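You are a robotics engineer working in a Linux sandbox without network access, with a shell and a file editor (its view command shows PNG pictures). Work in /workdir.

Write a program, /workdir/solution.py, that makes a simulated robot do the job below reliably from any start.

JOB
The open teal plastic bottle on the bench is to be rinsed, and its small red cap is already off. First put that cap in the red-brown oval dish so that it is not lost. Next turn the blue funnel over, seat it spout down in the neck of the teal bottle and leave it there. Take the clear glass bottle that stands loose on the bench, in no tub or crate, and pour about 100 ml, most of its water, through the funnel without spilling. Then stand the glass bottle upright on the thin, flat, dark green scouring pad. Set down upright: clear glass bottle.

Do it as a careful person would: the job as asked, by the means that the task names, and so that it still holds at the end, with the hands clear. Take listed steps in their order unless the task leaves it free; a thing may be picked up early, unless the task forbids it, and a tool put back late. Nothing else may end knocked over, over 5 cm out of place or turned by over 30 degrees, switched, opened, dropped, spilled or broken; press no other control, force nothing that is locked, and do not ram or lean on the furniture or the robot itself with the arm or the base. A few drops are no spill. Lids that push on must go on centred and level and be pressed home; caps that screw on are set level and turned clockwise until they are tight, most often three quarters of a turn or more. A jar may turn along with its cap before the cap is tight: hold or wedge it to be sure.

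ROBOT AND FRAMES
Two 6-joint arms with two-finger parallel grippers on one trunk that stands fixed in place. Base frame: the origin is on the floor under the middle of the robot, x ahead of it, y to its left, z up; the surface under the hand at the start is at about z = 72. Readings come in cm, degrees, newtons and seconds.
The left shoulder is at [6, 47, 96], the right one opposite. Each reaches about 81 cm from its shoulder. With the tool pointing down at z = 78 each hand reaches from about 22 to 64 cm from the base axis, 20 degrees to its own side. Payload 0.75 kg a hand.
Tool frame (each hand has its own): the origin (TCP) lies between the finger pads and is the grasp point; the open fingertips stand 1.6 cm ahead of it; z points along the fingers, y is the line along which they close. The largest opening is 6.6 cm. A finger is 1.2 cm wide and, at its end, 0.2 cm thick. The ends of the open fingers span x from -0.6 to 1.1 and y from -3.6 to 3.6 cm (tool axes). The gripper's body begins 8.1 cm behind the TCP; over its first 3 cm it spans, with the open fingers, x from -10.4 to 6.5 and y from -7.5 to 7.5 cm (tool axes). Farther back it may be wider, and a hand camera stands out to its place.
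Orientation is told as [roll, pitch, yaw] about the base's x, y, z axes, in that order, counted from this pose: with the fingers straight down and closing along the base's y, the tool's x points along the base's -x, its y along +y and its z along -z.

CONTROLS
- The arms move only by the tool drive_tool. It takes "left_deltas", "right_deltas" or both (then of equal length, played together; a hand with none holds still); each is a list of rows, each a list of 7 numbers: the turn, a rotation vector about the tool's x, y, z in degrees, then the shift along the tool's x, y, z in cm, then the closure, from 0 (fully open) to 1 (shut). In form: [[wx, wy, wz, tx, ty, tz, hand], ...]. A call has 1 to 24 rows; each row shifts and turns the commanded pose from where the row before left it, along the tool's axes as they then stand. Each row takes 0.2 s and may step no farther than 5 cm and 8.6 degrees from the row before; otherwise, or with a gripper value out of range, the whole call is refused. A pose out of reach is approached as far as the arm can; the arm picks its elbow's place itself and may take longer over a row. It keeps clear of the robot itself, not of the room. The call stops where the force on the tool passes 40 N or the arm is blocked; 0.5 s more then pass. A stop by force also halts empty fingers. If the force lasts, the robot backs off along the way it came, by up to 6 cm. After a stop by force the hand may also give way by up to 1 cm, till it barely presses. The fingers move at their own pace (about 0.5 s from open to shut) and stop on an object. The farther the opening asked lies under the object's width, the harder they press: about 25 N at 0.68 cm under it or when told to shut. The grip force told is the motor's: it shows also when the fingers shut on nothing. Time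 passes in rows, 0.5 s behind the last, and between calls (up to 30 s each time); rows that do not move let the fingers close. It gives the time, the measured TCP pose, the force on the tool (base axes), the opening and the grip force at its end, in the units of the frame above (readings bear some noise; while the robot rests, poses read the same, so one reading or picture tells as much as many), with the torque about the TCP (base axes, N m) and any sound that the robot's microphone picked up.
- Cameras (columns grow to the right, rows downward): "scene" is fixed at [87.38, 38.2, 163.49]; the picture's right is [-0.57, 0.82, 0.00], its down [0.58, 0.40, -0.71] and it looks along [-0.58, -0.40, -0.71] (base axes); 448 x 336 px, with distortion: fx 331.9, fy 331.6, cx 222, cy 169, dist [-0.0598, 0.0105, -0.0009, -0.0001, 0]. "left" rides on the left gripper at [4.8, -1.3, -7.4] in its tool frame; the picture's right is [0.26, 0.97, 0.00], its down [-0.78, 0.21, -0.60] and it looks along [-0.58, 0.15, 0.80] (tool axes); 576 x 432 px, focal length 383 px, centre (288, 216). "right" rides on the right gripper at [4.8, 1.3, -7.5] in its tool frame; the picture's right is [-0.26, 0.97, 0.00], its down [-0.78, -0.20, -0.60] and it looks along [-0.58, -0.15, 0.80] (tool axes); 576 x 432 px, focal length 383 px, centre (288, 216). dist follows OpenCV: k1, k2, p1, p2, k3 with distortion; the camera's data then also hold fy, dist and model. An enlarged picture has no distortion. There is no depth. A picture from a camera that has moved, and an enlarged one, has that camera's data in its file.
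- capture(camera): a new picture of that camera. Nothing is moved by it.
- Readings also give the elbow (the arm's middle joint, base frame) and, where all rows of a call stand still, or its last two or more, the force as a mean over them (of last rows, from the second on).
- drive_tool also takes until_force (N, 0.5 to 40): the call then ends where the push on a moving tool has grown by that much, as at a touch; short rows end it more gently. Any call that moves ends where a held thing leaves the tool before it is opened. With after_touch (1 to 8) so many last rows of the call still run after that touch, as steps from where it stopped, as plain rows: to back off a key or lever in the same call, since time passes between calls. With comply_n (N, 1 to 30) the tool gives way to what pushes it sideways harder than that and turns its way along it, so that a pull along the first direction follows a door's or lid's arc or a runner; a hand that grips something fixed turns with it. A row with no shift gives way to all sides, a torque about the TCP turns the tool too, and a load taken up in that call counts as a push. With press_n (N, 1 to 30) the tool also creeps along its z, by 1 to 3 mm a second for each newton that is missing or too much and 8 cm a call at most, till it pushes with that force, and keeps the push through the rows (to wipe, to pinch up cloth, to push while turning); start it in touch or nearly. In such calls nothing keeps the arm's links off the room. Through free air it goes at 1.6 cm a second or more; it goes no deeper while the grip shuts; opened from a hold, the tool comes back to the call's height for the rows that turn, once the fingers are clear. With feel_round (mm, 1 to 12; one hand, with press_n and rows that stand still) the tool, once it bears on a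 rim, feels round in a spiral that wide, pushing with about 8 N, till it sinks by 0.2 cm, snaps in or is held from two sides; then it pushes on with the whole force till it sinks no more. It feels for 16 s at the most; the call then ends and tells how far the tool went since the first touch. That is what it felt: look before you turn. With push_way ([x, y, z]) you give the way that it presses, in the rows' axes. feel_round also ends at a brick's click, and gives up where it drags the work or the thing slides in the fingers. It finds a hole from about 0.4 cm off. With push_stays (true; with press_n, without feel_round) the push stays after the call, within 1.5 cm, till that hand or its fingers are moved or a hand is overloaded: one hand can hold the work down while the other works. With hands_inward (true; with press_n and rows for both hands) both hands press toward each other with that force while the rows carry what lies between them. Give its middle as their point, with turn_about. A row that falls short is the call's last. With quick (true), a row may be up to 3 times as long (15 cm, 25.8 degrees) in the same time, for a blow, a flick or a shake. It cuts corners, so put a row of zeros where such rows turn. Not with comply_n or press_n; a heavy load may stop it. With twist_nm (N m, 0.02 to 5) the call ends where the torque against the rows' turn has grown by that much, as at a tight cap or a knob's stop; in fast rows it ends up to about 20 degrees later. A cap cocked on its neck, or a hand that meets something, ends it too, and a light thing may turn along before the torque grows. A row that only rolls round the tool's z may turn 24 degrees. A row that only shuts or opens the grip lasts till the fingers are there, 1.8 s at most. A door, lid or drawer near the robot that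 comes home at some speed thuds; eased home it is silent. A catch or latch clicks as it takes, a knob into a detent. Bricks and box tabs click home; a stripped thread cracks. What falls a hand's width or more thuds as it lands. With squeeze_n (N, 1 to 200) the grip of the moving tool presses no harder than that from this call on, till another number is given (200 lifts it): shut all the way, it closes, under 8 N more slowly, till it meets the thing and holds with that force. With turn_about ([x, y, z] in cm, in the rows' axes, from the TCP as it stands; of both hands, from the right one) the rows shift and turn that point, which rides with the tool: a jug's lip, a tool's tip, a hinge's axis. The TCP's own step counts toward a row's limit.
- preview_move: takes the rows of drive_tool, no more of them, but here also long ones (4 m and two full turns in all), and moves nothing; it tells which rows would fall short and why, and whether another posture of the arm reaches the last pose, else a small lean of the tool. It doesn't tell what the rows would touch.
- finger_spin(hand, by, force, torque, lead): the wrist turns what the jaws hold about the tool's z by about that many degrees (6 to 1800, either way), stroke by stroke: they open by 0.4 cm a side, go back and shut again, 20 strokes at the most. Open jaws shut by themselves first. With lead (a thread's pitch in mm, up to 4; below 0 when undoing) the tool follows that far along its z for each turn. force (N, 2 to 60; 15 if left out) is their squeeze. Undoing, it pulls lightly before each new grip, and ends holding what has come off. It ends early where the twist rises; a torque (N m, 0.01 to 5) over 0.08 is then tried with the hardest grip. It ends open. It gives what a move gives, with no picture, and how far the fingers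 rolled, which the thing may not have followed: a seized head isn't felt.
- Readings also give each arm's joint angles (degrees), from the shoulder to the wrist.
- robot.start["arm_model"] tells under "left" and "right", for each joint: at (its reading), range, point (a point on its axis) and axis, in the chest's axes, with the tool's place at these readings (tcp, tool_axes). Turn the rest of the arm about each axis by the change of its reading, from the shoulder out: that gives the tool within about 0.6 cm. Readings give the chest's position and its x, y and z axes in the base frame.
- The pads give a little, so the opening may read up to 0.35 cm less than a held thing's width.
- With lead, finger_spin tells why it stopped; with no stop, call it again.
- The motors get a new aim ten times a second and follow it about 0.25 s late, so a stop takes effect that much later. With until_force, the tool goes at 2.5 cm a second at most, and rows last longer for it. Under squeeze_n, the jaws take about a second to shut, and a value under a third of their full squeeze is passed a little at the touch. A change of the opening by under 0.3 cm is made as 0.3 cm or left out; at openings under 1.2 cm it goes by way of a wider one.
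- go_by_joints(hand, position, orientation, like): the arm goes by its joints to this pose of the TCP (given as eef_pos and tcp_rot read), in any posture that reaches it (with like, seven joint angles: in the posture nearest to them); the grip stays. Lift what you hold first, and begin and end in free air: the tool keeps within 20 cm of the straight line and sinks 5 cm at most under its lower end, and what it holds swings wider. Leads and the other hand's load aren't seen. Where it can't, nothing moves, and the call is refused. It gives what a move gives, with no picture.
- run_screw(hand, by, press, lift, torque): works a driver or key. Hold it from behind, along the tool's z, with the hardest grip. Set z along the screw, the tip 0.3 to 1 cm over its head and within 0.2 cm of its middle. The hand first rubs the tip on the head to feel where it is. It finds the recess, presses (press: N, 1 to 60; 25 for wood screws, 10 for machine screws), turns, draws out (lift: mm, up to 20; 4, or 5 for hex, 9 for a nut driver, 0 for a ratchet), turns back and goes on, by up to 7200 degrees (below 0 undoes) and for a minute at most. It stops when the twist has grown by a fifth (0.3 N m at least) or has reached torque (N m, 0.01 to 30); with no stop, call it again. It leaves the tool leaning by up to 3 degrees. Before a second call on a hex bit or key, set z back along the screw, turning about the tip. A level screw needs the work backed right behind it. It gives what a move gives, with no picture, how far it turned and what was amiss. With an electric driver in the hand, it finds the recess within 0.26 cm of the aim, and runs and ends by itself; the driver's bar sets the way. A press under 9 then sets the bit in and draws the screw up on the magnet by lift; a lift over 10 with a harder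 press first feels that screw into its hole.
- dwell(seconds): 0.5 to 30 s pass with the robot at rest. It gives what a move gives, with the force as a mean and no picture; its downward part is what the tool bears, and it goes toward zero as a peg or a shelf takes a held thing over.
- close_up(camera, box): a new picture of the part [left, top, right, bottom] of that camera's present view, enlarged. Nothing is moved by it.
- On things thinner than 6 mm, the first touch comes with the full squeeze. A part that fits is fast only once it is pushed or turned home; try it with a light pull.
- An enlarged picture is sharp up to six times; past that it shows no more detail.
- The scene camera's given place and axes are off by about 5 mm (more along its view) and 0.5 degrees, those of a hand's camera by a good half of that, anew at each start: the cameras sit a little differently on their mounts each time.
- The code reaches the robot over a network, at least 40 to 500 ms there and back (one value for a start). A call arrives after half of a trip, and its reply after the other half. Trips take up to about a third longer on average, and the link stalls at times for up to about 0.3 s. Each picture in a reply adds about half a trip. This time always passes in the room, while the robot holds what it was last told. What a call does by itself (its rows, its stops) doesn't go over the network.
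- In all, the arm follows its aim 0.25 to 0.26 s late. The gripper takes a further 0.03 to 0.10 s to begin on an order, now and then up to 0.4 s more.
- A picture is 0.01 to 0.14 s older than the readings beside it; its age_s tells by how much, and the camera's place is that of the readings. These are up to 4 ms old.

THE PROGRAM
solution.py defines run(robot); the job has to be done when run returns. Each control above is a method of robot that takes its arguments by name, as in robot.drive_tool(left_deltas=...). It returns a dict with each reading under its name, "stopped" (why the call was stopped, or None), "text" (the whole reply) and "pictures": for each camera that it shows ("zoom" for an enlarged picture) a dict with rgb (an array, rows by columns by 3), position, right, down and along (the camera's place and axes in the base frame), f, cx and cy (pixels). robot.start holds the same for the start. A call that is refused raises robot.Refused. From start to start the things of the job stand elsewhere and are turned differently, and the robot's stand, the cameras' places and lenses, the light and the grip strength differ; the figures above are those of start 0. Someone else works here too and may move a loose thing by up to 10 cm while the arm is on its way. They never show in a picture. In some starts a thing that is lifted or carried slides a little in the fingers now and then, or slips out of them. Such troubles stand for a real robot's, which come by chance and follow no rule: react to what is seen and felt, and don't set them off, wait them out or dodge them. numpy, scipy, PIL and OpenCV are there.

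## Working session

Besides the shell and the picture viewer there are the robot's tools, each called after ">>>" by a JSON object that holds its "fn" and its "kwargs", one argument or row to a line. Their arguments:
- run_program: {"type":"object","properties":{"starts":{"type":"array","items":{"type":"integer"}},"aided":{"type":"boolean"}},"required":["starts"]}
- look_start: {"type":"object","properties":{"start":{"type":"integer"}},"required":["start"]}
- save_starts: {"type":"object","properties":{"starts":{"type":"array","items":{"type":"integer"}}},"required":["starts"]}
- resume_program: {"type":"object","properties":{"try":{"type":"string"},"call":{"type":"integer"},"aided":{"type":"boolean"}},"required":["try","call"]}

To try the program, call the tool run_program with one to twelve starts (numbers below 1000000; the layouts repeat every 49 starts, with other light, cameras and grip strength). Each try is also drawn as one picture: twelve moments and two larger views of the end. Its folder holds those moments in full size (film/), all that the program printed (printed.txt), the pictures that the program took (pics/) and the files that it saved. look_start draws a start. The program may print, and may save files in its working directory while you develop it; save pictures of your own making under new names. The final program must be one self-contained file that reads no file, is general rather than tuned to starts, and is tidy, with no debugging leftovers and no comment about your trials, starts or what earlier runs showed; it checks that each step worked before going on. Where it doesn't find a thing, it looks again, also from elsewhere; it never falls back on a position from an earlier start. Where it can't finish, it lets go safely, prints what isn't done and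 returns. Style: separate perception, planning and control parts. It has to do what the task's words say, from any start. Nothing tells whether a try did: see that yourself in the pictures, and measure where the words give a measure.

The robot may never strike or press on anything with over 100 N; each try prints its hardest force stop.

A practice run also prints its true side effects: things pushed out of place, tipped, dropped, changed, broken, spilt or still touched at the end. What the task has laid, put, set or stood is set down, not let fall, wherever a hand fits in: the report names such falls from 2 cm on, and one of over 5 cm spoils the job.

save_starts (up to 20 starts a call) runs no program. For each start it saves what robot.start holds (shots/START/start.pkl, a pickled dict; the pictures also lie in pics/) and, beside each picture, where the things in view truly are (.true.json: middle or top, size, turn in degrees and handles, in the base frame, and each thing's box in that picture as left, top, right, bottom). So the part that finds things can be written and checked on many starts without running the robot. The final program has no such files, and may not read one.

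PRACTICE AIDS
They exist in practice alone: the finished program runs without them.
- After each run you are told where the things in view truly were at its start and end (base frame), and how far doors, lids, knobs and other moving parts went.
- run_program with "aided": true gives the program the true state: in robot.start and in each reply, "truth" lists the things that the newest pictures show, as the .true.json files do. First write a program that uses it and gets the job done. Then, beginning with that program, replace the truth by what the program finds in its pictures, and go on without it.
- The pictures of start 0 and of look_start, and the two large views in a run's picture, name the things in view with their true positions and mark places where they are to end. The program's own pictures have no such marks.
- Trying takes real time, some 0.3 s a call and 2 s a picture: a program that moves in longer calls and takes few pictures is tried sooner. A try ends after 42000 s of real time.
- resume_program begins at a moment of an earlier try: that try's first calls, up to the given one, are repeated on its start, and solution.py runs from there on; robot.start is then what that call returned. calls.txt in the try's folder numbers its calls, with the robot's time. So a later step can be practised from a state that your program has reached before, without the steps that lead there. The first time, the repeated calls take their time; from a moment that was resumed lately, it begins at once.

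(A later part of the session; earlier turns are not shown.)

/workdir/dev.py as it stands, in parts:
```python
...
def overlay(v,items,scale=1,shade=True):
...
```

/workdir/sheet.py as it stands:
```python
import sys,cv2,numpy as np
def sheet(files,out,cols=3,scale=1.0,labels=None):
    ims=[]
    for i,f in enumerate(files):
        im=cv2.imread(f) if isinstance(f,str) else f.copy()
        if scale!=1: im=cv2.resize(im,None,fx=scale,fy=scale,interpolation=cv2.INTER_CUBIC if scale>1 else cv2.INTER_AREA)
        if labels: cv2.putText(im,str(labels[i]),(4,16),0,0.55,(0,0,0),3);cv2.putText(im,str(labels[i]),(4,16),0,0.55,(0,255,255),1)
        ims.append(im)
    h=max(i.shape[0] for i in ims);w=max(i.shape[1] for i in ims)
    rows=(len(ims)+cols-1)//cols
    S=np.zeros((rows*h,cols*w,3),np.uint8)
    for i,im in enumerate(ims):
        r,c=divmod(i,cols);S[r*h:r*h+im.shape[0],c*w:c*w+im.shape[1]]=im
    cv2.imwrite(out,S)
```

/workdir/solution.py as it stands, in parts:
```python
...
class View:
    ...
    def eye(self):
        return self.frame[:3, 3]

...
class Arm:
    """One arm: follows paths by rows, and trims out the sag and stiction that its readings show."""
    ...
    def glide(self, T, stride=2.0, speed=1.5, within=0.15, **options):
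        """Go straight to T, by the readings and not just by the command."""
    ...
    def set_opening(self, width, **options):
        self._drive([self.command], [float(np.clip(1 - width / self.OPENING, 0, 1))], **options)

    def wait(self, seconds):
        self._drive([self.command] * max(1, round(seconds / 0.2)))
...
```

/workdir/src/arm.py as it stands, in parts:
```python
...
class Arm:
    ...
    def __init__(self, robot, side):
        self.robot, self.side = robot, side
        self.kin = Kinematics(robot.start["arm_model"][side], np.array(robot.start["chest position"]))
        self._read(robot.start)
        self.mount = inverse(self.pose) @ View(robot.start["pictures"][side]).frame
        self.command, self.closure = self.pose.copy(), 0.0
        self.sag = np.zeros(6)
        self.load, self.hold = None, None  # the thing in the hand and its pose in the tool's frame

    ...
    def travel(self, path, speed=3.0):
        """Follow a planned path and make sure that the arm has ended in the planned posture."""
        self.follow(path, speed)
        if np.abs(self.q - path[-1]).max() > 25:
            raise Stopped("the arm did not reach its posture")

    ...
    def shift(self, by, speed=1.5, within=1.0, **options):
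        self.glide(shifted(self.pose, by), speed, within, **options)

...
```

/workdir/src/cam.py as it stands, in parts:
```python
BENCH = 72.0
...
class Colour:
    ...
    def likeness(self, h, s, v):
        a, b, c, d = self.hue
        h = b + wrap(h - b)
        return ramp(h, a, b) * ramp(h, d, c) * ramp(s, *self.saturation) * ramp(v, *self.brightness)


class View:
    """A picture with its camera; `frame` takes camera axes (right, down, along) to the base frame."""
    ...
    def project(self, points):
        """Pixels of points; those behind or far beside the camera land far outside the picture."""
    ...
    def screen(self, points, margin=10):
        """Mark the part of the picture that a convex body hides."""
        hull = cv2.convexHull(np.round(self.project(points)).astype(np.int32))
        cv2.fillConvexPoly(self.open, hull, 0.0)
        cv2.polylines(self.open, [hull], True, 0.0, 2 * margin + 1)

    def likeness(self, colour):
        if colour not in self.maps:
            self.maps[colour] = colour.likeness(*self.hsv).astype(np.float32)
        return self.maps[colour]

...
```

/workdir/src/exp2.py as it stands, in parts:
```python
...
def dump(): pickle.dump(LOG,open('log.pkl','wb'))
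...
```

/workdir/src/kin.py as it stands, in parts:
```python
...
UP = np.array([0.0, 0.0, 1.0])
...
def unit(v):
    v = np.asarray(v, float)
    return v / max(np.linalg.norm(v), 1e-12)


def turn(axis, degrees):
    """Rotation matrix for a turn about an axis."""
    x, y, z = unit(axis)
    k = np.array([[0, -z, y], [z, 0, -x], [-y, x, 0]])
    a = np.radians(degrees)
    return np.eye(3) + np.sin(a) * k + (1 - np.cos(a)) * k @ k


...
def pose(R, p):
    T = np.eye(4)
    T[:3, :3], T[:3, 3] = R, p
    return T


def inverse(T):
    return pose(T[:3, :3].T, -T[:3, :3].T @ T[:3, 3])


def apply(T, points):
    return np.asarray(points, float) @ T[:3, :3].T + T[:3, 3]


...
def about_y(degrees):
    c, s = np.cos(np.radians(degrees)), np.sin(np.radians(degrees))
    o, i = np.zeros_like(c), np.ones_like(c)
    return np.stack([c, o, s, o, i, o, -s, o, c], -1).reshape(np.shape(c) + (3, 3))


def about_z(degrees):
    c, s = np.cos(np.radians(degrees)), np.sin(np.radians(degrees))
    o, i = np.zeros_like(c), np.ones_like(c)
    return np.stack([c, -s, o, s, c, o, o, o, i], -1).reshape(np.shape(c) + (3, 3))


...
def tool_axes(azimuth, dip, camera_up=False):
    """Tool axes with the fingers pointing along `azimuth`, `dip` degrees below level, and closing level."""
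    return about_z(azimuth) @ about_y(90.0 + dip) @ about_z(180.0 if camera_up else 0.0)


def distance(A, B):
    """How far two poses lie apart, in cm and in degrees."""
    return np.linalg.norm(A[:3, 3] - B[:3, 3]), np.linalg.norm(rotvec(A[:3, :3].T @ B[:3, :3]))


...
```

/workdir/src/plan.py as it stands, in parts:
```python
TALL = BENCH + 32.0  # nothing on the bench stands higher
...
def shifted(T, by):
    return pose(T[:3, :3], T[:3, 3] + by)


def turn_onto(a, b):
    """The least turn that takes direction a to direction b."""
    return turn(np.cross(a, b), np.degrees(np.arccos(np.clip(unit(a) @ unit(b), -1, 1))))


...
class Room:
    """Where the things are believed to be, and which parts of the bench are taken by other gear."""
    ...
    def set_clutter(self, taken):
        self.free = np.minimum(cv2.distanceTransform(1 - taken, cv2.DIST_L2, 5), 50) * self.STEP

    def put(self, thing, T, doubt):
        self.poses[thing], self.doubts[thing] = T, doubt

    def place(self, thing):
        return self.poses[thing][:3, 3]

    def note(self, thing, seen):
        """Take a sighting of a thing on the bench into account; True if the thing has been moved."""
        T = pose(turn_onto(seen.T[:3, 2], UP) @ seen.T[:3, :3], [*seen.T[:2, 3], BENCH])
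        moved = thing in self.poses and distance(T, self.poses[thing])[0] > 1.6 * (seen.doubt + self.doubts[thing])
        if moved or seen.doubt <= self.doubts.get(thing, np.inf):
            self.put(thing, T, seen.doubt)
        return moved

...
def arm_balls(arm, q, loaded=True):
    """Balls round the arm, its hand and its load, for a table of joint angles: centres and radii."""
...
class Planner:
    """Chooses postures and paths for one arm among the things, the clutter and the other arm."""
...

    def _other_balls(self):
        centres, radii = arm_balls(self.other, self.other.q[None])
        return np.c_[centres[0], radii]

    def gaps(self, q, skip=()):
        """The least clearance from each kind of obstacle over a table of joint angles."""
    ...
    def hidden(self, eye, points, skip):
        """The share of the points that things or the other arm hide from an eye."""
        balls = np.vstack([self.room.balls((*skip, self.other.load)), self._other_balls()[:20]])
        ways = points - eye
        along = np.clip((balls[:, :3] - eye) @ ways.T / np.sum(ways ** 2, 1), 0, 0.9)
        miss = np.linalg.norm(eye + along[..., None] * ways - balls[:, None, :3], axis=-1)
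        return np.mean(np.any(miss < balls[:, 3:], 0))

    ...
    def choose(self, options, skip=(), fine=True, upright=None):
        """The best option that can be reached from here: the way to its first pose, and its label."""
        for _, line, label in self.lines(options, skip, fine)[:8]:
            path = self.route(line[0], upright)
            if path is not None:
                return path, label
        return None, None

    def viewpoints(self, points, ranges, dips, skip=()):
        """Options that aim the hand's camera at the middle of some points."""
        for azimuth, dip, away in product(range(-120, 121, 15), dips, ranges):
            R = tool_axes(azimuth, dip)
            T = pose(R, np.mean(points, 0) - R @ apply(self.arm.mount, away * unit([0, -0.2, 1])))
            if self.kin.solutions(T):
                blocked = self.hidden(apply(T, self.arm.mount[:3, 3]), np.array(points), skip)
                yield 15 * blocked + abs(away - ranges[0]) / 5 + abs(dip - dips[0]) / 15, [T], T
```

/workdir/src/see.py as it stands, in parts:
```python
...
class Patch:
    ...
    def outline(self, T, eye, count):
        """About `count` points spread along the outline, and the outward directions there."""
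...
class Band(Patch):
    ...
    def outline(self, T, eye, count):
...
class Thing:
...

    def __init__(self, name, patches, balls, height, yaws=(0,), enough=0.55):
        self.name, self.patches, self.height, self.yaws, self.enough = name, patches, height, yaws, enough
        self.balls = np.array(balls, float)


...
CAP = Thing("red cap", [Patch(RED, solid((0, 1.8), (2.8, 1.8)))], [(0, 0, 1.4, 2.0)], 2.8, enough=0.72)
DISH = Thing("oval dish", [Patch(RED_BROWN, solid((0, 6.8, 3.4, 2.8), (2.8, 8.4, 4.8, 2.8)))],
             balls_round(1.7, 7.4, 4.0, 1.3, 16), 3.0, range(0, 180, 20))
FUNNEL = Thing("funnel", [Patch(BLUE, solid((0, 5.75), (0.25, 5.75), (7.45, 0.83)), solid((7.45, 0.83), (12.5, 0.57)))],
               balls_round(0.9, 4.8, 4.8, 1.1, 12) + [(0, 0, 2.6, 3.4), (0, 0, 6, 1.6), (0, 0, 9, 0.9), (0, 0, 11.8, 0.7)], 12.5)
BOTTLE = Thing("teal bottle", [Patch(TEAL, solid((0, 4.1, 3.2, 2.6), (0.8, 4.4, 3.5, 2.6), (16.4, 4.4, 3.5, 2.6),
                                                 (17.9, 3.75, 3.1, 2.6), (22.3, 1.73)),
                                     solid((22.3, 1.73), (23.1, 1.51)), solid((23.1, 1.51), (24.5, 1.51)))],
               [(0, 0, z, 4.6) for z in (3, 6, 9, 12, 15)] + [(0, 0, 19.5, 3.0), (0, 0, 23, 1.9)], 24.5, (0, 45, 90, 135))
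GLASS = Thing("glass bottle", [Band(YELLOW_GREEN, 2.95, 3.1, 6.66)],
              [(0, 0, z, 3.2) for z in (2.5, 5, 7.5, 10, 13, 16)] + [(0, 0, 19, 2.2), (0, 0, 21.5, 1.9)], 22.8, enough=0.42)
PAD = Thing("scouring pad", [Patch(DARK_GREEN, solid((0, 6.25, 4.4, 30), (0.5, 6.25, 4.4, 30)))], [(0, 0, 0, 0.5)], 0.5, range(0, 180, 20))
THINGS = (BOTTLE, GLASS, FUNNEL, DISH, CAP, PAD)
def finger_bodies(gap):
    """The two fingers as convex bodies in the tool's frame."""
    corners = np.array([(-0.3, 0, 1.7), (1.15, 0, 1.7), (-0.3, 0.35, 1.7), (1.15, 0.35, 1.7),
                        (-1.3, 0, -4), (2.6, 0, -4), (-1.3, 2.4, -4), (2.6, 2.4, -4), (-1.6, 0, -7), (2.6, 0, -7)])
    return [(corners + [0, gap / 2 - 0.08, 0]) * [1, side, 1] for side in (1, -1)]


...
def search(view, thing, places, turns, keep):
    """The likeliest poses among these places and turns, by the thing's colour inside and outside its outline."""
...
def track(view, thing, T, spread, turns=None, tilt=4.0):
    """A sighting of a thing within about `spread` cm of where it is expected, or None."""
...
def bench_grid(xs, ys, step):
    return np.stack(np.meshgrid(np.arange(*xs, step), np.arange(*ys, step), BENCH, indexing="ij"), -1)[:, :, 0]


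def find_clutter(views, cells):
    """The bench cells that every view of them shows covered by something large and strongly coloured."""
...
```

```bash
cd /workdir; python - <<'E'
s=open('src/plan.py').read()
s=s.replace("""        for azimuth, dip, away in product(range(-120, 121, 15), dips, ranges):
            R = tool_axes(azimuth, dip)
            T = pose(R, np.mean(points, 0) - R @ apply(self.arm.mount, away * unit([0, -0.2, 1])))
""","""        past_fingers = unit([0, -0.38 if self.arm.load else -0.22, 1])
        for azimuth, dip, away in product(range(-120, 121, 15), dips, ranges):
            R = tool_axes(azimuth, dip)
            T = pose(R, np.mean(points, 0) - R @ apply(self.arm.mount, away * past_fingers))
""")
s=s.replace("""    def _other_balls(self):
        centres, radii = arm_balls(self.other, self.other.q[None])
""","""    def _other_balls(self, loaded=True):
        centres, radii = arm_balls(self.other, self.other.q[None], loaded)
""").replace("self._other_balls()[:20]","self._other_balls(False)")
open('src/plan.py','w').write(s)
E
cat > src/job.py <<'E'
class Failed(Exception):
    """A step that cannot be done."""


class Dropped(Exception):
    """The thing in the hand is gone."""


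class Job:
    REACH = bench_grid((17, 75), (-52, 52), 1.0).reshape(-1, 3)
    LOOKOUTS = {"left": [(40, 20), (48, 5), (32, 30), (55, 28), (32, 0)], "right": [(44, -20), (52, -6), (34, -32), (58, -28), (32, -8)]}

    def __init__(self, robot):
        self.robot, self.room = robot, Room()
        self.left, self.right = Arm(robot, "left"), Arm(robot, "right")
        self.planner = {self.left: Planner(self.left, self.right, self.room), self.right: Planner(self.right, self.left, self.room)}
        self.scene = View(robot.start["pictures"]["scene"])
        self.standing = list(THINGS)

    # Looking

    def hand_view(self, arm):
        picture = self.robot.capture(camera=arm.side)["pictures"][arm.side]
        return View(picture, arm, [apply(arm.pose, body) for body in finger_bodies(arm.gap)])

    def scene_view(self):
        return View(self.robot.capture(camera="scene")["pictures"]["scene"])

    def scene_close_up(self, point, half):
        u, v = self.scene.project(point)
        high = np.clip(half * self.scene.f / np.linalg.norm(point - self.scene.eye), 30, self.scene.height / 2)
        wide = high * self.scene.width / self.scene.height
        u, v = np.clip(u, wide, self.scene.width - wide), np.clip(v, high, self.scene.height - high)
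        box = [int(a) for a in (u - wide, v - high, u + wide, v + high)]
        return View(self.robot.close_up(camera="scene", box=box)["pictures"]["zoom"])

    def take_in(self, view):
        """Update the room from a view; returns the sightings."""
        found = {}
        for thing in self.standing:
            places = self.REACH
            if thing in self.room.poses:
                places = places[np.linalg.norm(places - self.room.place(thing), axis=1) < 15]
            seen = spot(view, thing, places)
            if seen:
                found[thing] = seen
                self.room.note(thing, seen)
                for body in thing.patches[0].bodies:
                    view.screen(apply(seen.T, body), 1)
        return found

    def aim(self, arm, points, ranges, dips, skip=(), avoid=()):
        """Bring a hand's camera to a view of some points, from elsewhere than the poses to avoid."""
        planner = self.planner[arm]
        options = [o for o in planner.viewpoints(points, ranges, dips, skip) if all(distance(o[2], T)[0] > 10 for T in avoid)]
        path, _ = planner.choose(options, fine=False, upright=30 if arm.load is GLASS else None)
        if path is not None:
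            arm.travel(path)
        return path is not None

    def look_out(self, arm, number):
        """Go to a high view of one part of the bench."""
        planner = self.planner[arm]
        point = np.array([*self.LOOKOUTS[arm.side][number], BENCH])
        options = planner.viewpoints([point], (56, 52, 62), (100, 90, 80))
        high = [(cost, keys, T) for cost, keys, T in options if T[2, 3] > TALL + 5]
        path, _ = planner.choose(high, fine=False)
        if path is not None:
            arm.travel(path)

    def survey(self):
        for arm in (self.left, self.right):
            self.look_out(arm, 0)
        views = [self.hand_view(self.left), self.hand_view(self.right), self.scene_view()]
        for view in views:
            self.take_in(view)
        for thing in THINGS:
            if thing not in self.room.poses:
                views += self.hunt(thing)
        self.room.set_clutter(find_clutter(views, Room.CELLS))

    def hunt(self, thing):
        """Search the whole bench for a thing with the free hands; returns the views taken."""
        self.room.poses.pop(thing, None)
        views = []
        for number, arm in product(range(5), (self.left, self.right)):
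            if arm.load is None:
                self.look_out(arm, number)
                views.append(self.hand_view(arm))
                if thing in self.take_in(views[-1]):
                    return views
        raise Failed(f"the {thing.name} cannot be found")

    def inspect(self, arm, thing):
        """Find a thing afresh from close by."""
        tried = []
        for attempt in range(5):
            if attempt == 3:
                self.hunt(thing)
            elif attempt:
                self.take_in(self.scene_view())
            T = self.room.poses[thing]
            points = apply(T, thing.patches[0].outline(np.eye(4), apply(inverse(T), arm.kin.shoulder), 12)[0])
            ranges = [thing.range + more + 8 * (attempt in (1, 2)) for more in (0, 6, 12)]
            if self.aim(arm, points, ranges, (75, 90, 60), [thing], tried):
                tried.append(arm.pose)
                seen = self.take_in(self.hand_view(arm)).get(thing)
                if seen:
                    self.room.doubts[thing] = max(self.room.doubts[thing], seen.doubt)
                    self.room.note(thing, seen)
                    return
        raise Failed(f"the {thing.name} cannot be made out")

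    # Handling

    def close_in(self, arm, thing, grip, stations):
        """Approach in steps, each aimed by a new picture; returns the thing's pose, or None if it is lost."""
        T = self.room.poses[thing]
        for k, station in enumerate(stations):
            arm.glide(T @ shifted(grip, station), within=0.5 if k == 0 else 0.25)
            seen = track(self.hand_view(arm), thing, T, 1.0 if k else 3.0, tilt=2.0 if k else 4.0)
            if seen is None:
                return None
            T = seen.T
        arm.glide(T @ shifted(grip, stations[-1]))
        arm.glide(T @ grip, speed=0.8)
        return T

    def pick(self, arm, thing, grips, widths, squeeze, lift):
        """Take up a thing. A grip is (cost, tool's pose in the thing's frame, stations on the way in)."""
        for _ in range(4):
            self.inspect(arm, thing)
            T = self.room.poses[thing]
            options = [(cost, [T @ shifted(grip, stations[0]), T @ grip, shifted(T @ grip, lift * UP)], (grip, stations))
                       for cost, grip, stations in grips]
            path, chosen = self.planner[arm].choose(options, [thing])
            if path is None:
                raise Failed(f"there is no way to take hold of the {thing.name}")
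            arm.travel(path)
            outside = arm.pose
            T = self.close_in(arm, thing, *chosen)
            if T is not None:
                arm.set_opening(0, squeeze_n=squeeze)
                arm.wait(0.4)
                if widths[0] < arm.gap < widths[1]:
                    hold = inverse(arm.pose) @ T
                    hold[1, 3] -= apply(hold, chosen[0][:3, 3])[1]
                    arm.load, arm.hold = thing, hold
                    self.standing.remove(thing)
                    arm.shift(lift * UP, speed=0.6)
                    return
                arm.set_opening(Arm.OPENING)
            arm.glide(outside, within=1.0)
        raise Failed(f"the {thing.name} could not be picked up")

    def let_go(self, arm, *widths):
        arm.set_opening(*widths)
        self.room.put(arm.load, arm.pose @ arm.hold, 1.0)
        arm.load = None

    # The steps

    def cap_into_dish(self):
        arm = self.left
        grips = [((90 - dip) / 30, pose(R, [0, 0, 2.3]), [-back * R[:, 2] for back in (10, 5)])
                 for azimuth, dip in product(range(-180, 180, 15), (90, 75, 60, 48))
                 for R in [tool_axes(azimuth, dip)]]
        self.pick(arm, CAP, grips, (3.0, 3.9), 12, 6)
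        self.inspect(arm, DISH)
        rests = [shifted(pose(about_z(yaw), self.room.place(DISH)), 0.9 * UP) @ inverse(arm.hold) for yaw in range(0, 360, 15)]
        path, rest = self.planner[arm].choose([(0, [shifted(T, 8 * UP), T], T) for T in rests], [DISH])
        arm.travel(path)
        track(self.hand_view(arm), DISH, self.room.poses[DISH], 3.0)
        arm.glide(rest, speed=1.0)
        self.let_go(arm, 4.2, 5.0)
        arm.shift(9 * UP)
        arm.set_opening(Arm.OPENING)
        track(self.hand_view(arm), CAP, self.room.poses[CAP], 2.0)

    def relate(self, views, arm, point, target, goal):
        """How far a goal on the target lies from a point on the arm's load, by the views that show both."""
        expected = arm.pose @ arm.hold
        turns = [turn(arm.pose[:3, 1], a) @ expected[:3, :3] for a in (0, -12, 12)]
        weight, total, best = np.zeros((3, 3)), np.zeros(3), None
        for view in views:
            load, there = track(view, arm.load, expected, 3.5, turns, 8.0), track(view, target, self.room.poses[target], 3.5)
            if load and there:
                ray = unit(apply(there.T, goal) - view.eye)
                W = np.eye(3) - (1 - (5 / there.range) ** 2) * np.outer(ray, ray)
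                offset = apply(there.T, goal) - apply(load.T, point)
                print('   offset', offset, load.T[:3, 2], there.T[:3, 2])
                weight, total, best = weight + W, total + W @ offset, best or (load, there)
        return best and (np.linalg.solve(weight, total), *best)

    def seat_funnel(self):
        arm, observer = self.left, self.right
        grips = [(0, pose(R, [0, 0, 8.7]), [-back * R[:, 2] for back in (8, 4.5, 2)])
                 for azimuth in range(-180, 180, 10) for R in [tool_axes(azimuth, 10)]]
        self.pick(arm, FUNNEL, grips, (1.0, 2.4), 200, 8)
        print('gap', arm.gap)
        tip, neck = np.array([0, 0, FUNNEL.height]), np.array([0, 0, BOTTLE.height])
        mouth = apply(self.room.poses[BOTTLE], neck)
        options = []
        for yaw in range(0, 360, 8):
            R = about_z(yaw) @ about_y(180.0)
            T = pose(R, mouth - R @ tip) @ inverse(arm.hold)
            options.append((0, [shifted(T, 6 * UP), shifted(T, -3 * UP), shifted(T, -3 * UP - 9 * unit(T[:3, 2] * [1, 1, 0]))], T))
        path, _ = self.planner[arm].choose(options, [BOTTLE])
        arm.travel(path, 2.5)
        print('q', arm.q, path[-1])
        self.aim(observer, [mouth + z * UP for z in (-6, -3, 0, 3, 6)], (26, 31, 36), (50, 60, 40), [BOTTLE])
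        for height in (2.5, 1.0, -1.5, -2.6, None):
            views = [self.hand_view(observer), self.scene_close_up(mouth + 2 * UP, 17)]
            offset, load, there = self.relate(views, arm, tip, BOTTLE, neck)
            print('offset', offset)
            if height is None:
                break
            at = apply(arm.pose @ arm.hold, tip)
            R = turn_onto(-load.T[:3, 2], there.T[:3, 2])
            self.room.put(BOTTLE, pose(self.room.poses[BOTTLE][:3, :3], at + offset - neck), 1.0)
            arm.glide(pose(R, at + offset + height * UP - R @ at) @ arm.pose, speed=0.8, within=0.15)
        for w in (2.0, 2.6, 3.2, 3.8, 4.4, 5.0, 5.6, 6.6):
            arm.set_opening(w - 0.3, w)
            if w in (2.6, 3.8, 5.0, 6.6):
                offset, load, there = self.relate([self.hand_view(observer)], arm, tip, BOTTLE, neck)
        self.let_go(arm, 6.6)
        arm.shift(-9 * unit(arm.pose[:3, 2] * [1, 1, 0]))
        for view in [self.hand_view(observer), self.scene_close_up(mouth + 2 * UP, 17)]:
            seen = track(view, FUNNEL, shifted(self.room.poses[FUNNEL], -3 * UP), 3.5, tilt=10)


def run(robot):
    job = Job(robot)
    job.survey()
    job.cap_into_dish()
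    job.seat_funnel()
E
cat > src/hook.py <<'E'

# ---- development hook (not in the final program)
import pickle as _pk, time as _tm
np.set_printoptions(precision=2, suppress=True, linewidth=200)
_LOG = []; _VIEWS = []; _ROBOT = [None]; _NAMES = {CAP: 'lid', DISH: 'soap dish', FUNNEL: 'funnel', BOTTLE: 'thick bleach bottle', GLASS: 'dirty bottle', PAD: 'scouring pad'}
_out = open('trace.txt', 'w')
_print = print
def print(*a): _print(*a, file=_out, flush=True)
class _Spy:
    def __init__(s, r): s.r = r; s.start = r.start; s.Refused = r.Refused; s.n = 0; s.t = 0; s.truth = r.start.get('truth')
    def __getattr__(s, name):
        def call(**k):
            rep = getattr(s.r, name)(**k); s.n += 1; s.t = rep.get('time', s.t)
            if rep.get('truth'): s.truth = rep['truth']
            if rep.get('stopped'): print('STOP', s.n, rep['stopped'])
            if 'sound' in rep and rep['sound']: print('SOUND', s.n, rep['sound'])
            return rep
        return call
_vinit = View.__init__
def _init(self, picture, hand=None, screens=()):
    _vinit(self, picture, hand, screens); self.id = len(_VIEWS); r = _ROBOT[0]
    _VIEWS.append(dict(pic={k: (cv2.imencode('.png', np.ascontiguousarray(v, np.uint8))[1] if k == 'rgb' else v) for k, v in picture.items()}, cam=hand.side if hand else 'scene', screens=list(screens), call=r.n, truth=r.truth,
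                       T=hand.pose.copy() if hand else None, gap=hand.gap if hand else None, hold=hand.hold if hand else None, seen=[]))
View.__init__ = _init
def _wrap(f):
    def g(view, thing, *a, **k):
        s = f(view, thing, *a, **k); V = _VIEWS[view.id]
        V['seen'].append((f.__name__, thing.name, None if s is None else s.T, None if s is None else s.support, a[0] if f.__name__ == 'track' else None))
        if s is not None:
            err = ''
            for t in V['truth'] or []:
                if t['name'] == _NAMES.get(thing) and f.__name__ == 'spot': err = f"err {s.T[:2, 3] - np.array(t['centre'][:2]) + (about_z(t['yaw'])[:2, 0] if thing is FUNNEL else 0)}"
            print(f"  v{view.id} c{V['call']} {V['cam']} {f.__name__} {thing.name}: {s.T[:3, 3]} ax {s.T[:3, 2]} sup {s.support:.2f} vis {s.in_view:.2f} {err}")
        elif f.__name__ == 'track': print(f"  v{view.id} c{V['call']} {V['cam']} track {thing.name}: NONE")
        return s
    return g
spot = _wrap(spot); track = _wrap(track)
def _trace(cls, name):
    f = getattr(cls, name)
    def g(self, *a, **k):
        r = _ROBOT[0]; print(f'[{r.t:.0f}s c{r.n}] {name}', *[getattr(x, 'side', getattr(x, 'name', '')) for x in a]); return f(self, *a, **k)
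    setattr(cls, name, g)
for _n in ('survey', 'hunt', 'inspect', 'pick', 'close_in', 'let_go', 'cap_into_dish', 'seat_funnel', 'pour', 'stand_glass', 'park', 'give_up'):
    if hasattr(Job, _n): _trace(Job, _n)
_choose = Planner.choose
def _ch(self, options, skip=(), *a, **k):
    t = _tm.process_time(); p, l = _choose(self, options, skip, *a, **k)
    print('  plan', self.arm.side, None if p is None else (np.round(p[-1]), np.round(self.gaps(p[-1], skip), 1)), f'{_tm.process_time() - t:.1f}s'); return p, l
Planner.choose = _ch
_run = run; _JOB = []
_jinit = Job.__init__
def _ji(self, robot): _JOB.append(self); _jinit(self, robot)
Job.__init__ = _ji
def run(robot):
    _ROBOT[0] = _Spy(robot)
    try: _run(_ROBOT[0])
    finally:
        _pk.dump(dict(views=_VIEWS, free=_JOB[0].room.free, extra=_LOG), open('views.pkl', 'wb')); _out.close()
E
cat > build.sh <<'E'
#!/bin/sh
cd /workdir; cat src/kin.py src/cam.py > solution.py
for f in see plan arm job $*; do printf '\n\n' >> solution.py; cat src/$f.py >> solution.py; done
python -m py_compile solution.py
E
chmod +x build.sh
cat >> dev.py <<'E'
BYNAME={t.name:t for t in list(globals().values()) if isinstance(t,Thing)}
def views(run):
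    D=pickle.load(open(glob.glob(f'runs/{run}*')[0]+'/views.pkl','rb'))
    for V in D['views']: V['pic']['rgb']=cv2.imdecode(V['pic']['rgb'],1)
    return D['views']
def mkview(V): return View(V['pic'],None if V['cam']=='scene' else V['cam'],V['screens'])
E
cat > show.py <<'E'
from dev import *
Vs=views(sys.argv[1]); sel=[int(a) for a in sys.argv[2].split(',')] if sys.argv[2]!='all' else list(range(3,len(Vs)))
cols=int(sys.argv[3]) if len(sys.argv)>3 else 3; sc=float(sys.argv[4]) if len(sys.argv)>4 else 0.9; plain=len(sys.argv)>5
sheet([overlay(mkview(Vs[i]),[] if plain else [(BYNAME[n],T) for _,n,T,*_ in Vs[i]['seen'] if T is not None and n in BYNAME],shade=False) for i in sel],'tmp/a.png',cols,sc,[f"{i} {Vs[i]['cam']}" for i in sel])
E
python - <<'E'
s=open('/workdir/src/see.py').read()
s=s.replace("yaws=(0,), enough=0.55):\n        self.name, self.patches, self.height, self.yaws, self.enough = name, patches, height, yaws, enough","yaws=(0,), enough=0.55, range=32):\n        self.name, self.patches, self.height, self.yaws, self.enough, self.range = name, patches, height, yaws, enough, range")
open('/workdir/src/see.py','w').write(s)
E
./build.sh hook
```

```text
(no output)
```

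>>> {"fn": "run_program", "kwargs": {
  "starts": [16],
  "aided": true
}}

```text
start 16: the program crashed; ended at 70 s after 45 calls; force stops 0; side effects: none; picture: runs/013_start16/film.png
truly, at the start (base frame, cm): lid middle [37.0, 5.0, 73.4], turned -90.0 degrees; soap dish middle [32.0, 19.5, 73.5], turned 15.0 degrees; funnel middle [55.2, 22.7, 78.2], turned -68.0 degrees; thick bleach bottle middle [51.7, 3.0, 85.1], turned -157.0 degrees; dirty bottle middle [50.5, -32.2, 83.4], turned 0.0 degrees; scouring pad middle [66.1, -13.7, 72.3], its own corners [[62.5, -6.5, 72.3], [60.7, -18.9, 72.3], [69.4, -20.7, 72.5], [71.1, -8.3, 72.3]], 100% lying open
truly, at the end (base frame, cm): lid middle [32.2, 20.5, 73.8], turned -35.0 degrees; soap dish middle [32.0, 19.5, 73.5], turned 15.0 degrees; funnel middle [55.2, 22.7, 78.2], turned -68.0 degrees; thick bleach bottle middle [51.7, 3.0, 85.1], turned -157.0 degrees; dirty bottle middle [50.5, -32.2, 83.4], turned 0.0 degrees; scouring pad middle [66.1, -13.7, 72.3], its own corners [[62.5, -6.5, 72.3], [60.7, -18.9, 72.3], [69.4, -20.7, 72.5], [71.1, -8.3, 72.3]], 100% lying open
Traceback (most recent call last):
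  File "solution.py", line 1041, in run
    try: _run(_ROBOT[0])
         ~~~~^^^^^^^^^^^
  File "solution.py", line 983, in run
    job.seat_funnel()
    ~~~~~~~~~~~~~~~^^
  File "solution.py", line 1026, in g
    r = _ROBOT[0]; print(f'[{r.t:.0f}s c{r.n}] {name}', *[getattr(x, 'side', getattr(x, 'name', '')) for x in a]); return f(self, *a, **k)
                                                                                                                          ~^^^^^^^^^^^^^^^
  File "solution.py", line 946, in seat_funnel
    self.pick(arm, FUNNEL, grips, (1.0, 2.4), 200, 8)
    ~~~~~~~~~^^^^^^^^^^^^^^^^^^^^^^^^^^^^^^^^^^^^^^^^
  File "solution.py", line 1026, in g
    r = _ROBOT[0]; print(f'[{r.t:.0f}s c{r.n}] {name}', *[getattr(x, 'side', getattr(x, 'name', '')) for x in a]); return f(self, *a, **k)
                                                                                                                          ~^^^^^^^^^^^^^^^
  File "solution.py", line 888, in pick
    T = self.close_in(arm, thing, *chosen)
  File "solution.py", line 1026, in g
    r = _ROBOT[0]; print(f'[{r.t:.0f}s c{r.n}] {name}', *[getattr(x, 'side', getattr(x, 'name', '')) for x in a]); return f(self, *a, **k)
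                                                                                                                          ~^^^^^^^^^^^^^^^
  File "solution.py", line 872, in close_in
    arm.glide(T @ shifted(grip, stations[-1]))
    ~~~~~~~~~^^^^^^^^^^^^^^^^^^^^^^^^^^^^^^^^^
  File "solution.py", line 730, in glide
    self._step(poses[k:k + 2], speed, **options)
    ~~~~~~~~~~^^^^^^^^^^^^^^^^^^^^^^^^^^^^^^^^^^
  File "solution.py", line 717, in _step
    raise Stopped("out of reach")
<run_path>.Stopped: out of reach
```

```bash
cd /workdir; cat runs/013*/trace.txt
```

```text
[0s c0] survey
  plan left (array([ 62.,   3.,  68.,   0., 109.,  62.]), array([46. , 13.3, 42.2, 31.6, 10.2])) 0.0s
  plan right (array([ 57.,   7.,  62.,   0., 111.,  57.]), array([46. , 15.7, 42.1, 32.4, 10.1])) 0.0s
  v3 c3 left spot funnel: [58.62 25.08 72.15] ax [-0.04  0.01  1.  ] sup 0.82 vis 1.00 err [3.79 1.46]
  v3 c3 left spot oval dish: [34.21 20.56 72.66] ax [-0.05  0.    1.  ] sup 0.86 vis 1.00 err [2.21 1.06]
  v4 c4 right spot glass bottle: [ 49.02 -32.38  72.  ] ax [-0.07  0.05  1.  ] sup 0.71 vis 1.00 err [-1.48 -0.18]
  v4 c4 right spot red cap: [34.25  4.7  69.97] ax [-0.02 -0.04  1.  ] sup 0.96 vis 0.68 err [-2.75 -0.3 ]
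  v4 c4 right spot scouring pad: [ 62.75 -13.25  70.9 ] ax [0.07 0.1  0.99] sup 0.99 vis 1.00 err [-3.35  0.45]
  v5 c5 scene spot teal bottle: [52.51  4.06 71.98] ax [ 0. -0.  1.] sup 0.82 vis 1.00 err [0.81 1.06]
  v5 c5 scene spot glass bottle: [ 51.24 -31.06  71.86] ax [0. 0. 1.] sup 0.72 vis 1.00 err [0.74 1.14]
  v5 c5 scene spot funnel: [55.4  24.68 72.26] ax [0.01 0.   1.  ] sup 0.93 vis 1.00 err [0.58 1.05]
  v5 c5 scene spot oval dish: [32.02 20.39 71.89] ax [-0. -0.  1.] sup 0.93 vis 1.00 err [0.02 0.89]
  v5 c5 scene spot red cap: [37.51  5.97 71.79] ax [ 0. -0.  1.] sup 0.98 vis 1.00 err [0.51 0.97]
  v5 c5 scene spot scouring pad: [ 67.   -12.22  72.2 ] ax [-0. -0.  1.] sup 0.99 vis 1.00 err [0.9  1.48]
[4s c5] cap_into_dish
[4s c5] pick left red cap    
[4s c5] inspect left red cap
  plan left (array([ 71.,  14., 100., -15.,  59.,  63.]), array([16.9, 16.6, 18.8,  9.7, 18.5])) 0.1s
  v6 c7 left spot oval dish: [34.38 19.46 72.5 ] ax [ 0.02 -0.02  1.  ] sup 0.62 vis 0.56 err [ 2.38 -0.04]
  v6 c7 left spot red cap: [38.72  4.16 71.63] ax [-0.01 -0.02  1.  ] sup 0.94 vis 1.00 err [ 1.72 -0.84]
  v6 c7 left spot scouring pad: [ 69.8  -16.33  72.43] ax [-0.08  0.05  1.  ] sup 0.99 vis 0.74 err [ 3.7  -2.63]
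  plan left (array([ 53.,  45.,  63.,  -0.,  73., -84.]), array([ 4.3, 18.3, 10.8, 17.1, 16. ])) 0.2s
[16s c8] close_in left red cap  
  v7 c10 left track red cap: [37.52  5.36 71.17] ax [-0.01 -0.07  1.  ] sup 0.71 vis 1.00 
  v8 c13 left track red cap: [37.31  5.01 71.52] ax [-0.03 -0.06  1.  ] sup 0.58 vis 1.00 
[35s c21] inspect left oval dish
  plan left (array([ 31., -15., 128.,  13.,  57., -50.]), array([18.2, 32.3, 20.6, 14.9,  7.3])) 0.1s
  v9 c23 left spot glass bottle: [ 48.96 -31.88  70.39] ax [-0.02  0.06  1.  ] sup 0.70 vis 1.00 err [-1.54  0.32]
  v9 c23 left spot oval dish: [31.99 20.78 71.51] ax [ 0.02 -0.03  1.  ] sup 0.67 vis 0.72 err [-0.01  1.28]
  plan left (array([ 45.,  17., 115.,   0.,  48., -45.]), array([16. , 28.9,  8.3, 11.2, 14.1])) 0.0s
  v10 c25 left track oval dish: [32.34 20.23 72.11] ax [-0.    0.01  1.  ] sup 0.47 vis 0.38 
[46s c28] let_go left  
  v11 c34 left track red cap: NONE
[53s c34] seat_funnel
[53s c34] pick left funnel    
[53s c34] inspect left funnel
  plan left (array([ 39.,   8., 100., -11.,  60.,  43.]), array([15.4, 29.5, 22.4, 24.8,  9.9])) 0.1s
  v12 c36 left spot funnel: [56.15 23.67 72.27] ax [-0.05 -0.03  1.  ] sup 0.67 vis 1.00 err [1.33 0.04]
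  plan left (array([ 54.,  49.,  99., -95.,  75., 148.]), array([ 3.1, 29.8,  5. , 10.1, 15.2])) 0.1s
[62s c37] close_in left funnel  
  v13 c39 left track funnel: [55.21 20.91 72.62] ax [-0.02  0.01  1.  ] sup 0.73 vis 0.42 
  v14 c41 left track funnel: [54.98 20.89 72.39] ax [-0.04  0.    1.  ] sup 0.89 vis 0.44 
  v15 c44 left track funnel: [55.24 21.41 72.45] ax [-0.05 -0.01  1.  ] sup 0.89 vis 0.48 
```

```bash
cd /workdir; python show.py 013 3,4,6,7,8,9,10,11,12,13,14,15 4 0.68
```

```text
(no output)
```

View /workdir/tmp/a.png

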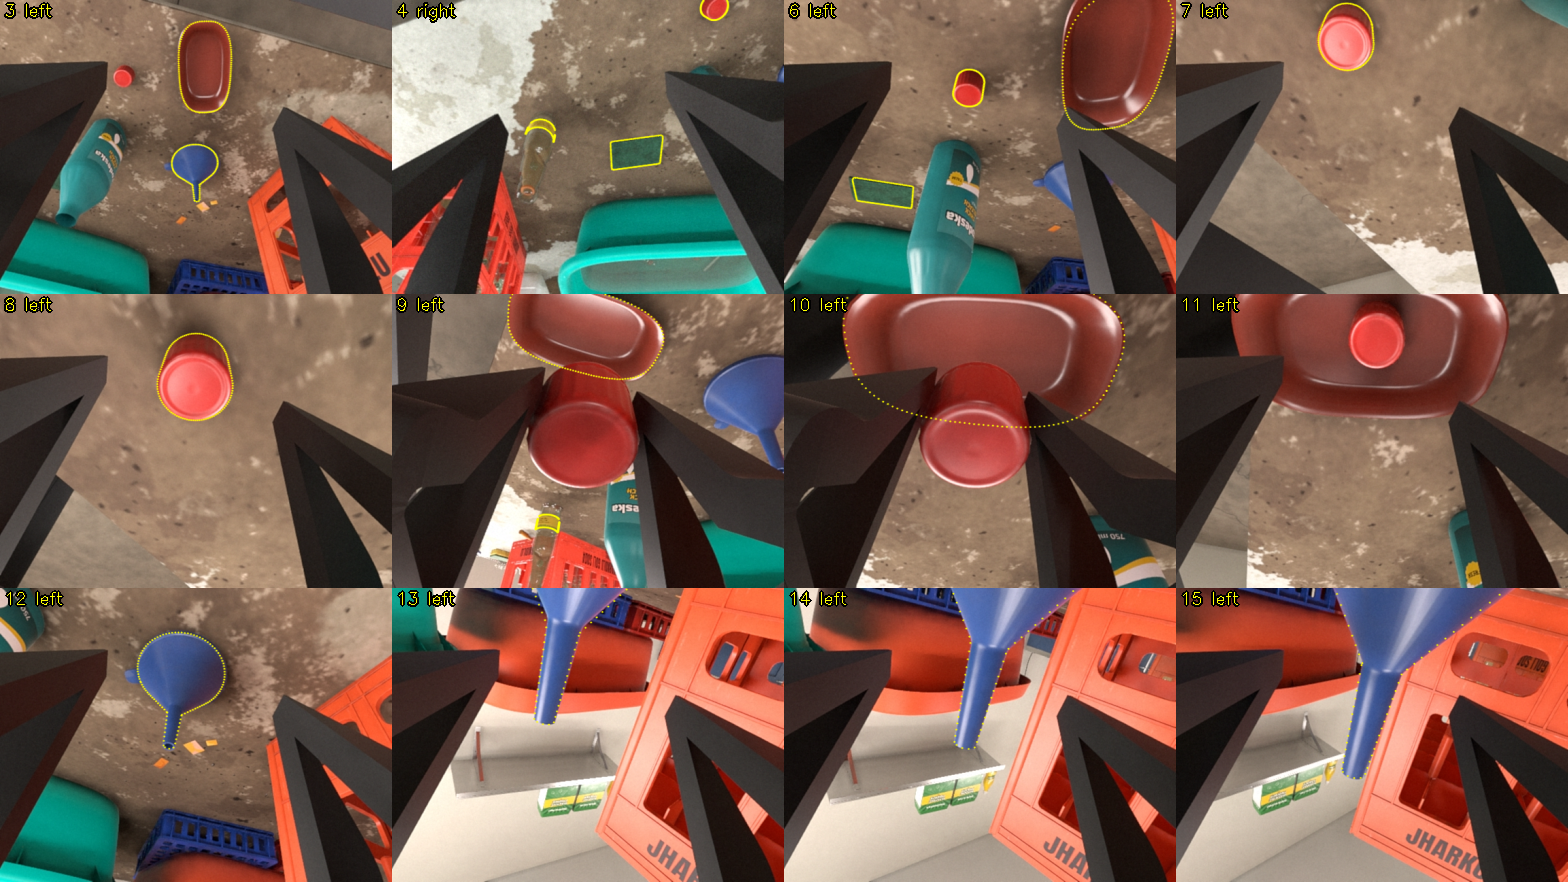

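```bash
cd /workdir; python - <<'E'
from dev import *
Vs=views('013')
for i in (12,13,14,15,7,8):
    T=Vs[i]['seen'][-1][2]; print(i,np.degrees(np.arctan2(T[1,0],T[0,0])))
G=bench_grid((17,75),(-52,52),1.0).reshape(-1,3)
ims=[]
for i in (3,6):
    v=mkview(Vs[i]); c=[fit(v,BOTTLE,T,(3,2,4)) for T in search(v,BOTTLE,G,[about_z(y) for y in BOTTLE.yaws],3)]
    print([(s.T[:3,3],round(s.support,2),round(s.in_view,2)) for s in c])
    ims+=[overlay(v,[(BOTTLE,s.T) for s in c[:1]]),cv2.cvtColor((v.likeness(TEAL)*255).astype(np.uint8),cv2.COLOR_GRAY2BGR)]
    h,s,b=v.hsv
    for (x,y) in ([(140,230),(110,290),(150,180),(100,380),(50,350)] if i==3 else [(230,330),(230,380),(260,230),(120,380),(300,390),(200,350)]): print((x,y),round(h[y,x]),round(s[y,x]),round(b[y,x]),end='; ')
    print()
v=mkview(Vs[11]); h,s,b=v.hsv
for (x,y) in [(296,65),(296,25),(270,50),(230,80),(350,80),(296,160),(120,60),(330,20)]: print((x,y),round(h[y,x]),round(s[y,x]),round(b[y,x]),end='; ')
v=mkview(Vs[8]); ims.append(cv2.resize(overlay(v,[(CAP,Vs[8]['seen'][0][2])],3,False)[150:600,580:1180],(576,432)))
v=mkview(Vs[9]); ims.append(cv2.resize(np.ascontiguousarray(v.rgb[60:300,130:450,::-1]),(576,432)))
sheet(ims,'tmp/a.png',3,0.9)
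E
```

```text
Traceback (most recent call last):
  File "<stdin>", line 4, in <module>
TypeError: 'NoneType' object is not subscriptable
```

View /workdir/tmp/a.png

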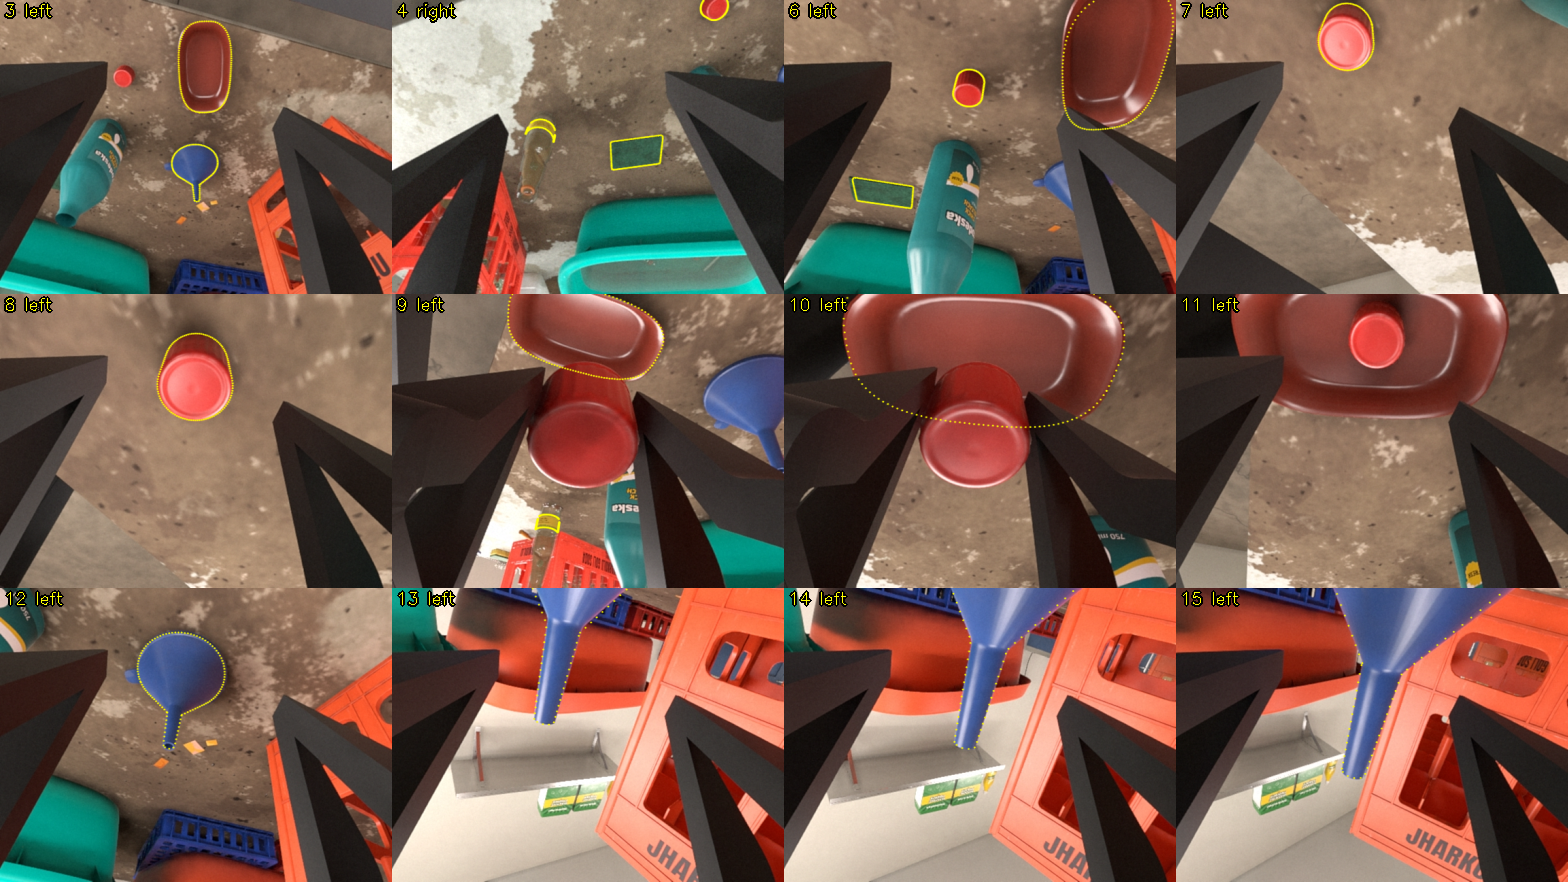

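```bash
cd /workdir; cat > tmp/t.py <<'E'
import sys; sys.path.insert(0,'/workdir')
from dev import *
Vs=views('013')
for i in (13,14,15,7,8):
    T=Vs[i]['seen'][-1][2]; print(i,np.degrees(np.arctan2(T[1,0],T[0,0])))
G=bench_grid((17,75),(-52,52),1.0).reshape(-1,3)
ims=[]
for i in (3,6):
    v=mkview(Vs[i]); c=[fit(v,BOTTLE,T,(3,2,4)) for T in search(v,BOTTLE,G,[about_z(y) for y in BOTTLE.yaws],3)]
    print([(s.T[:3,3],round(s.support,2),round(s.in_view,2)) for s in c])
    ims+=[overlay(v,[(BOTTLE,s.T) for s in c[:1]]),cv2.cvtColor((v.likeness(TEAL)*255).astype(np.uint8),cv2.COLOR_GRAY2BGR)]
    h,s,b=v.hsv
    for (x,y) in ([(140,230),(110,290),(150,180),(100,380),(50,350)] if i==3 else [(230,330),(230,380),(260,230),(120,380),(300,390),(200,350)]): print((x,y),round(h[y,x]),round(s[y,x]),round(b[y,x]),end='; ')
    print()
v=mkview(Vs[11]); h,s,b=v.hsv
for (x,y) in [(296,65),(296,25),(270,50),(230,80),(350,80),(296,160),(120,60),(330,20)]: print((x,y),round(h[y,x]),round(s[y,x]),round(b[y,x]),end='; ')
v=mkview(Vs[8]); ims.append(cv2.resize(overlay(v,[(CAP,Vs[8]['seen'][0][2])],3,False)[150:600,580:1180],(576,432)))
v=mkview(Vs[9]); ims.append(cv2.resize(np.ascontiguousarray(v.rgb[60:300,130:450,::-1]),(576,432)))
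sheet(ims,'tmp/a.png',3,0.8)
E
python tmp/t.py
```

```text
13 9.60526754592206
14 24.505341834074482
15 38.019524626635096
7 -2.7378842768425042
8 -9.015594859106564
[(array([54.35,  3.25, 72.62]), np.float64(0.57), np.float64(0.5)), (array([57.35,  2.38, 71.06]), np.float64(0.3), np.float64(0.48)), (array([66.33,  1.55, 72.31]), np.float64(0.39), np.float64(0.54))]
(140, 230) 175 108 109; (110, 290) 179 162 137; (150, 180) 175 142 97; (100, 380) 173 255 139; (50, 350) 173 255 140; 
[(array([56.02,  0.55, 70.47]), np.float64(0.25), np.float64(0.89)), (array([58.67, -0.49, 71.11]), np.float64(0.34), np.float64(0.85)), (array([66.43, -2.3 , 72.38]), np.float64(0.29), np.float64(0.76))]
(230, 330) 178 132 116; (230, 380) 178 148 129; (260, 230) 172 102 52; (120, 380) 173 255 146; (300, 390) 171 242 124; (200, 350) 179 152 138; 
(296, 65) 2 185 230; (296, 25) 4 219 120; (270, 50) 2 188 252; (230, 80) 8 146 128; (350, 80) 7 139 120; (296, 160) 8 195 98; (120, 60) 9 167 120; (330, 20) 8 157 52; 
```

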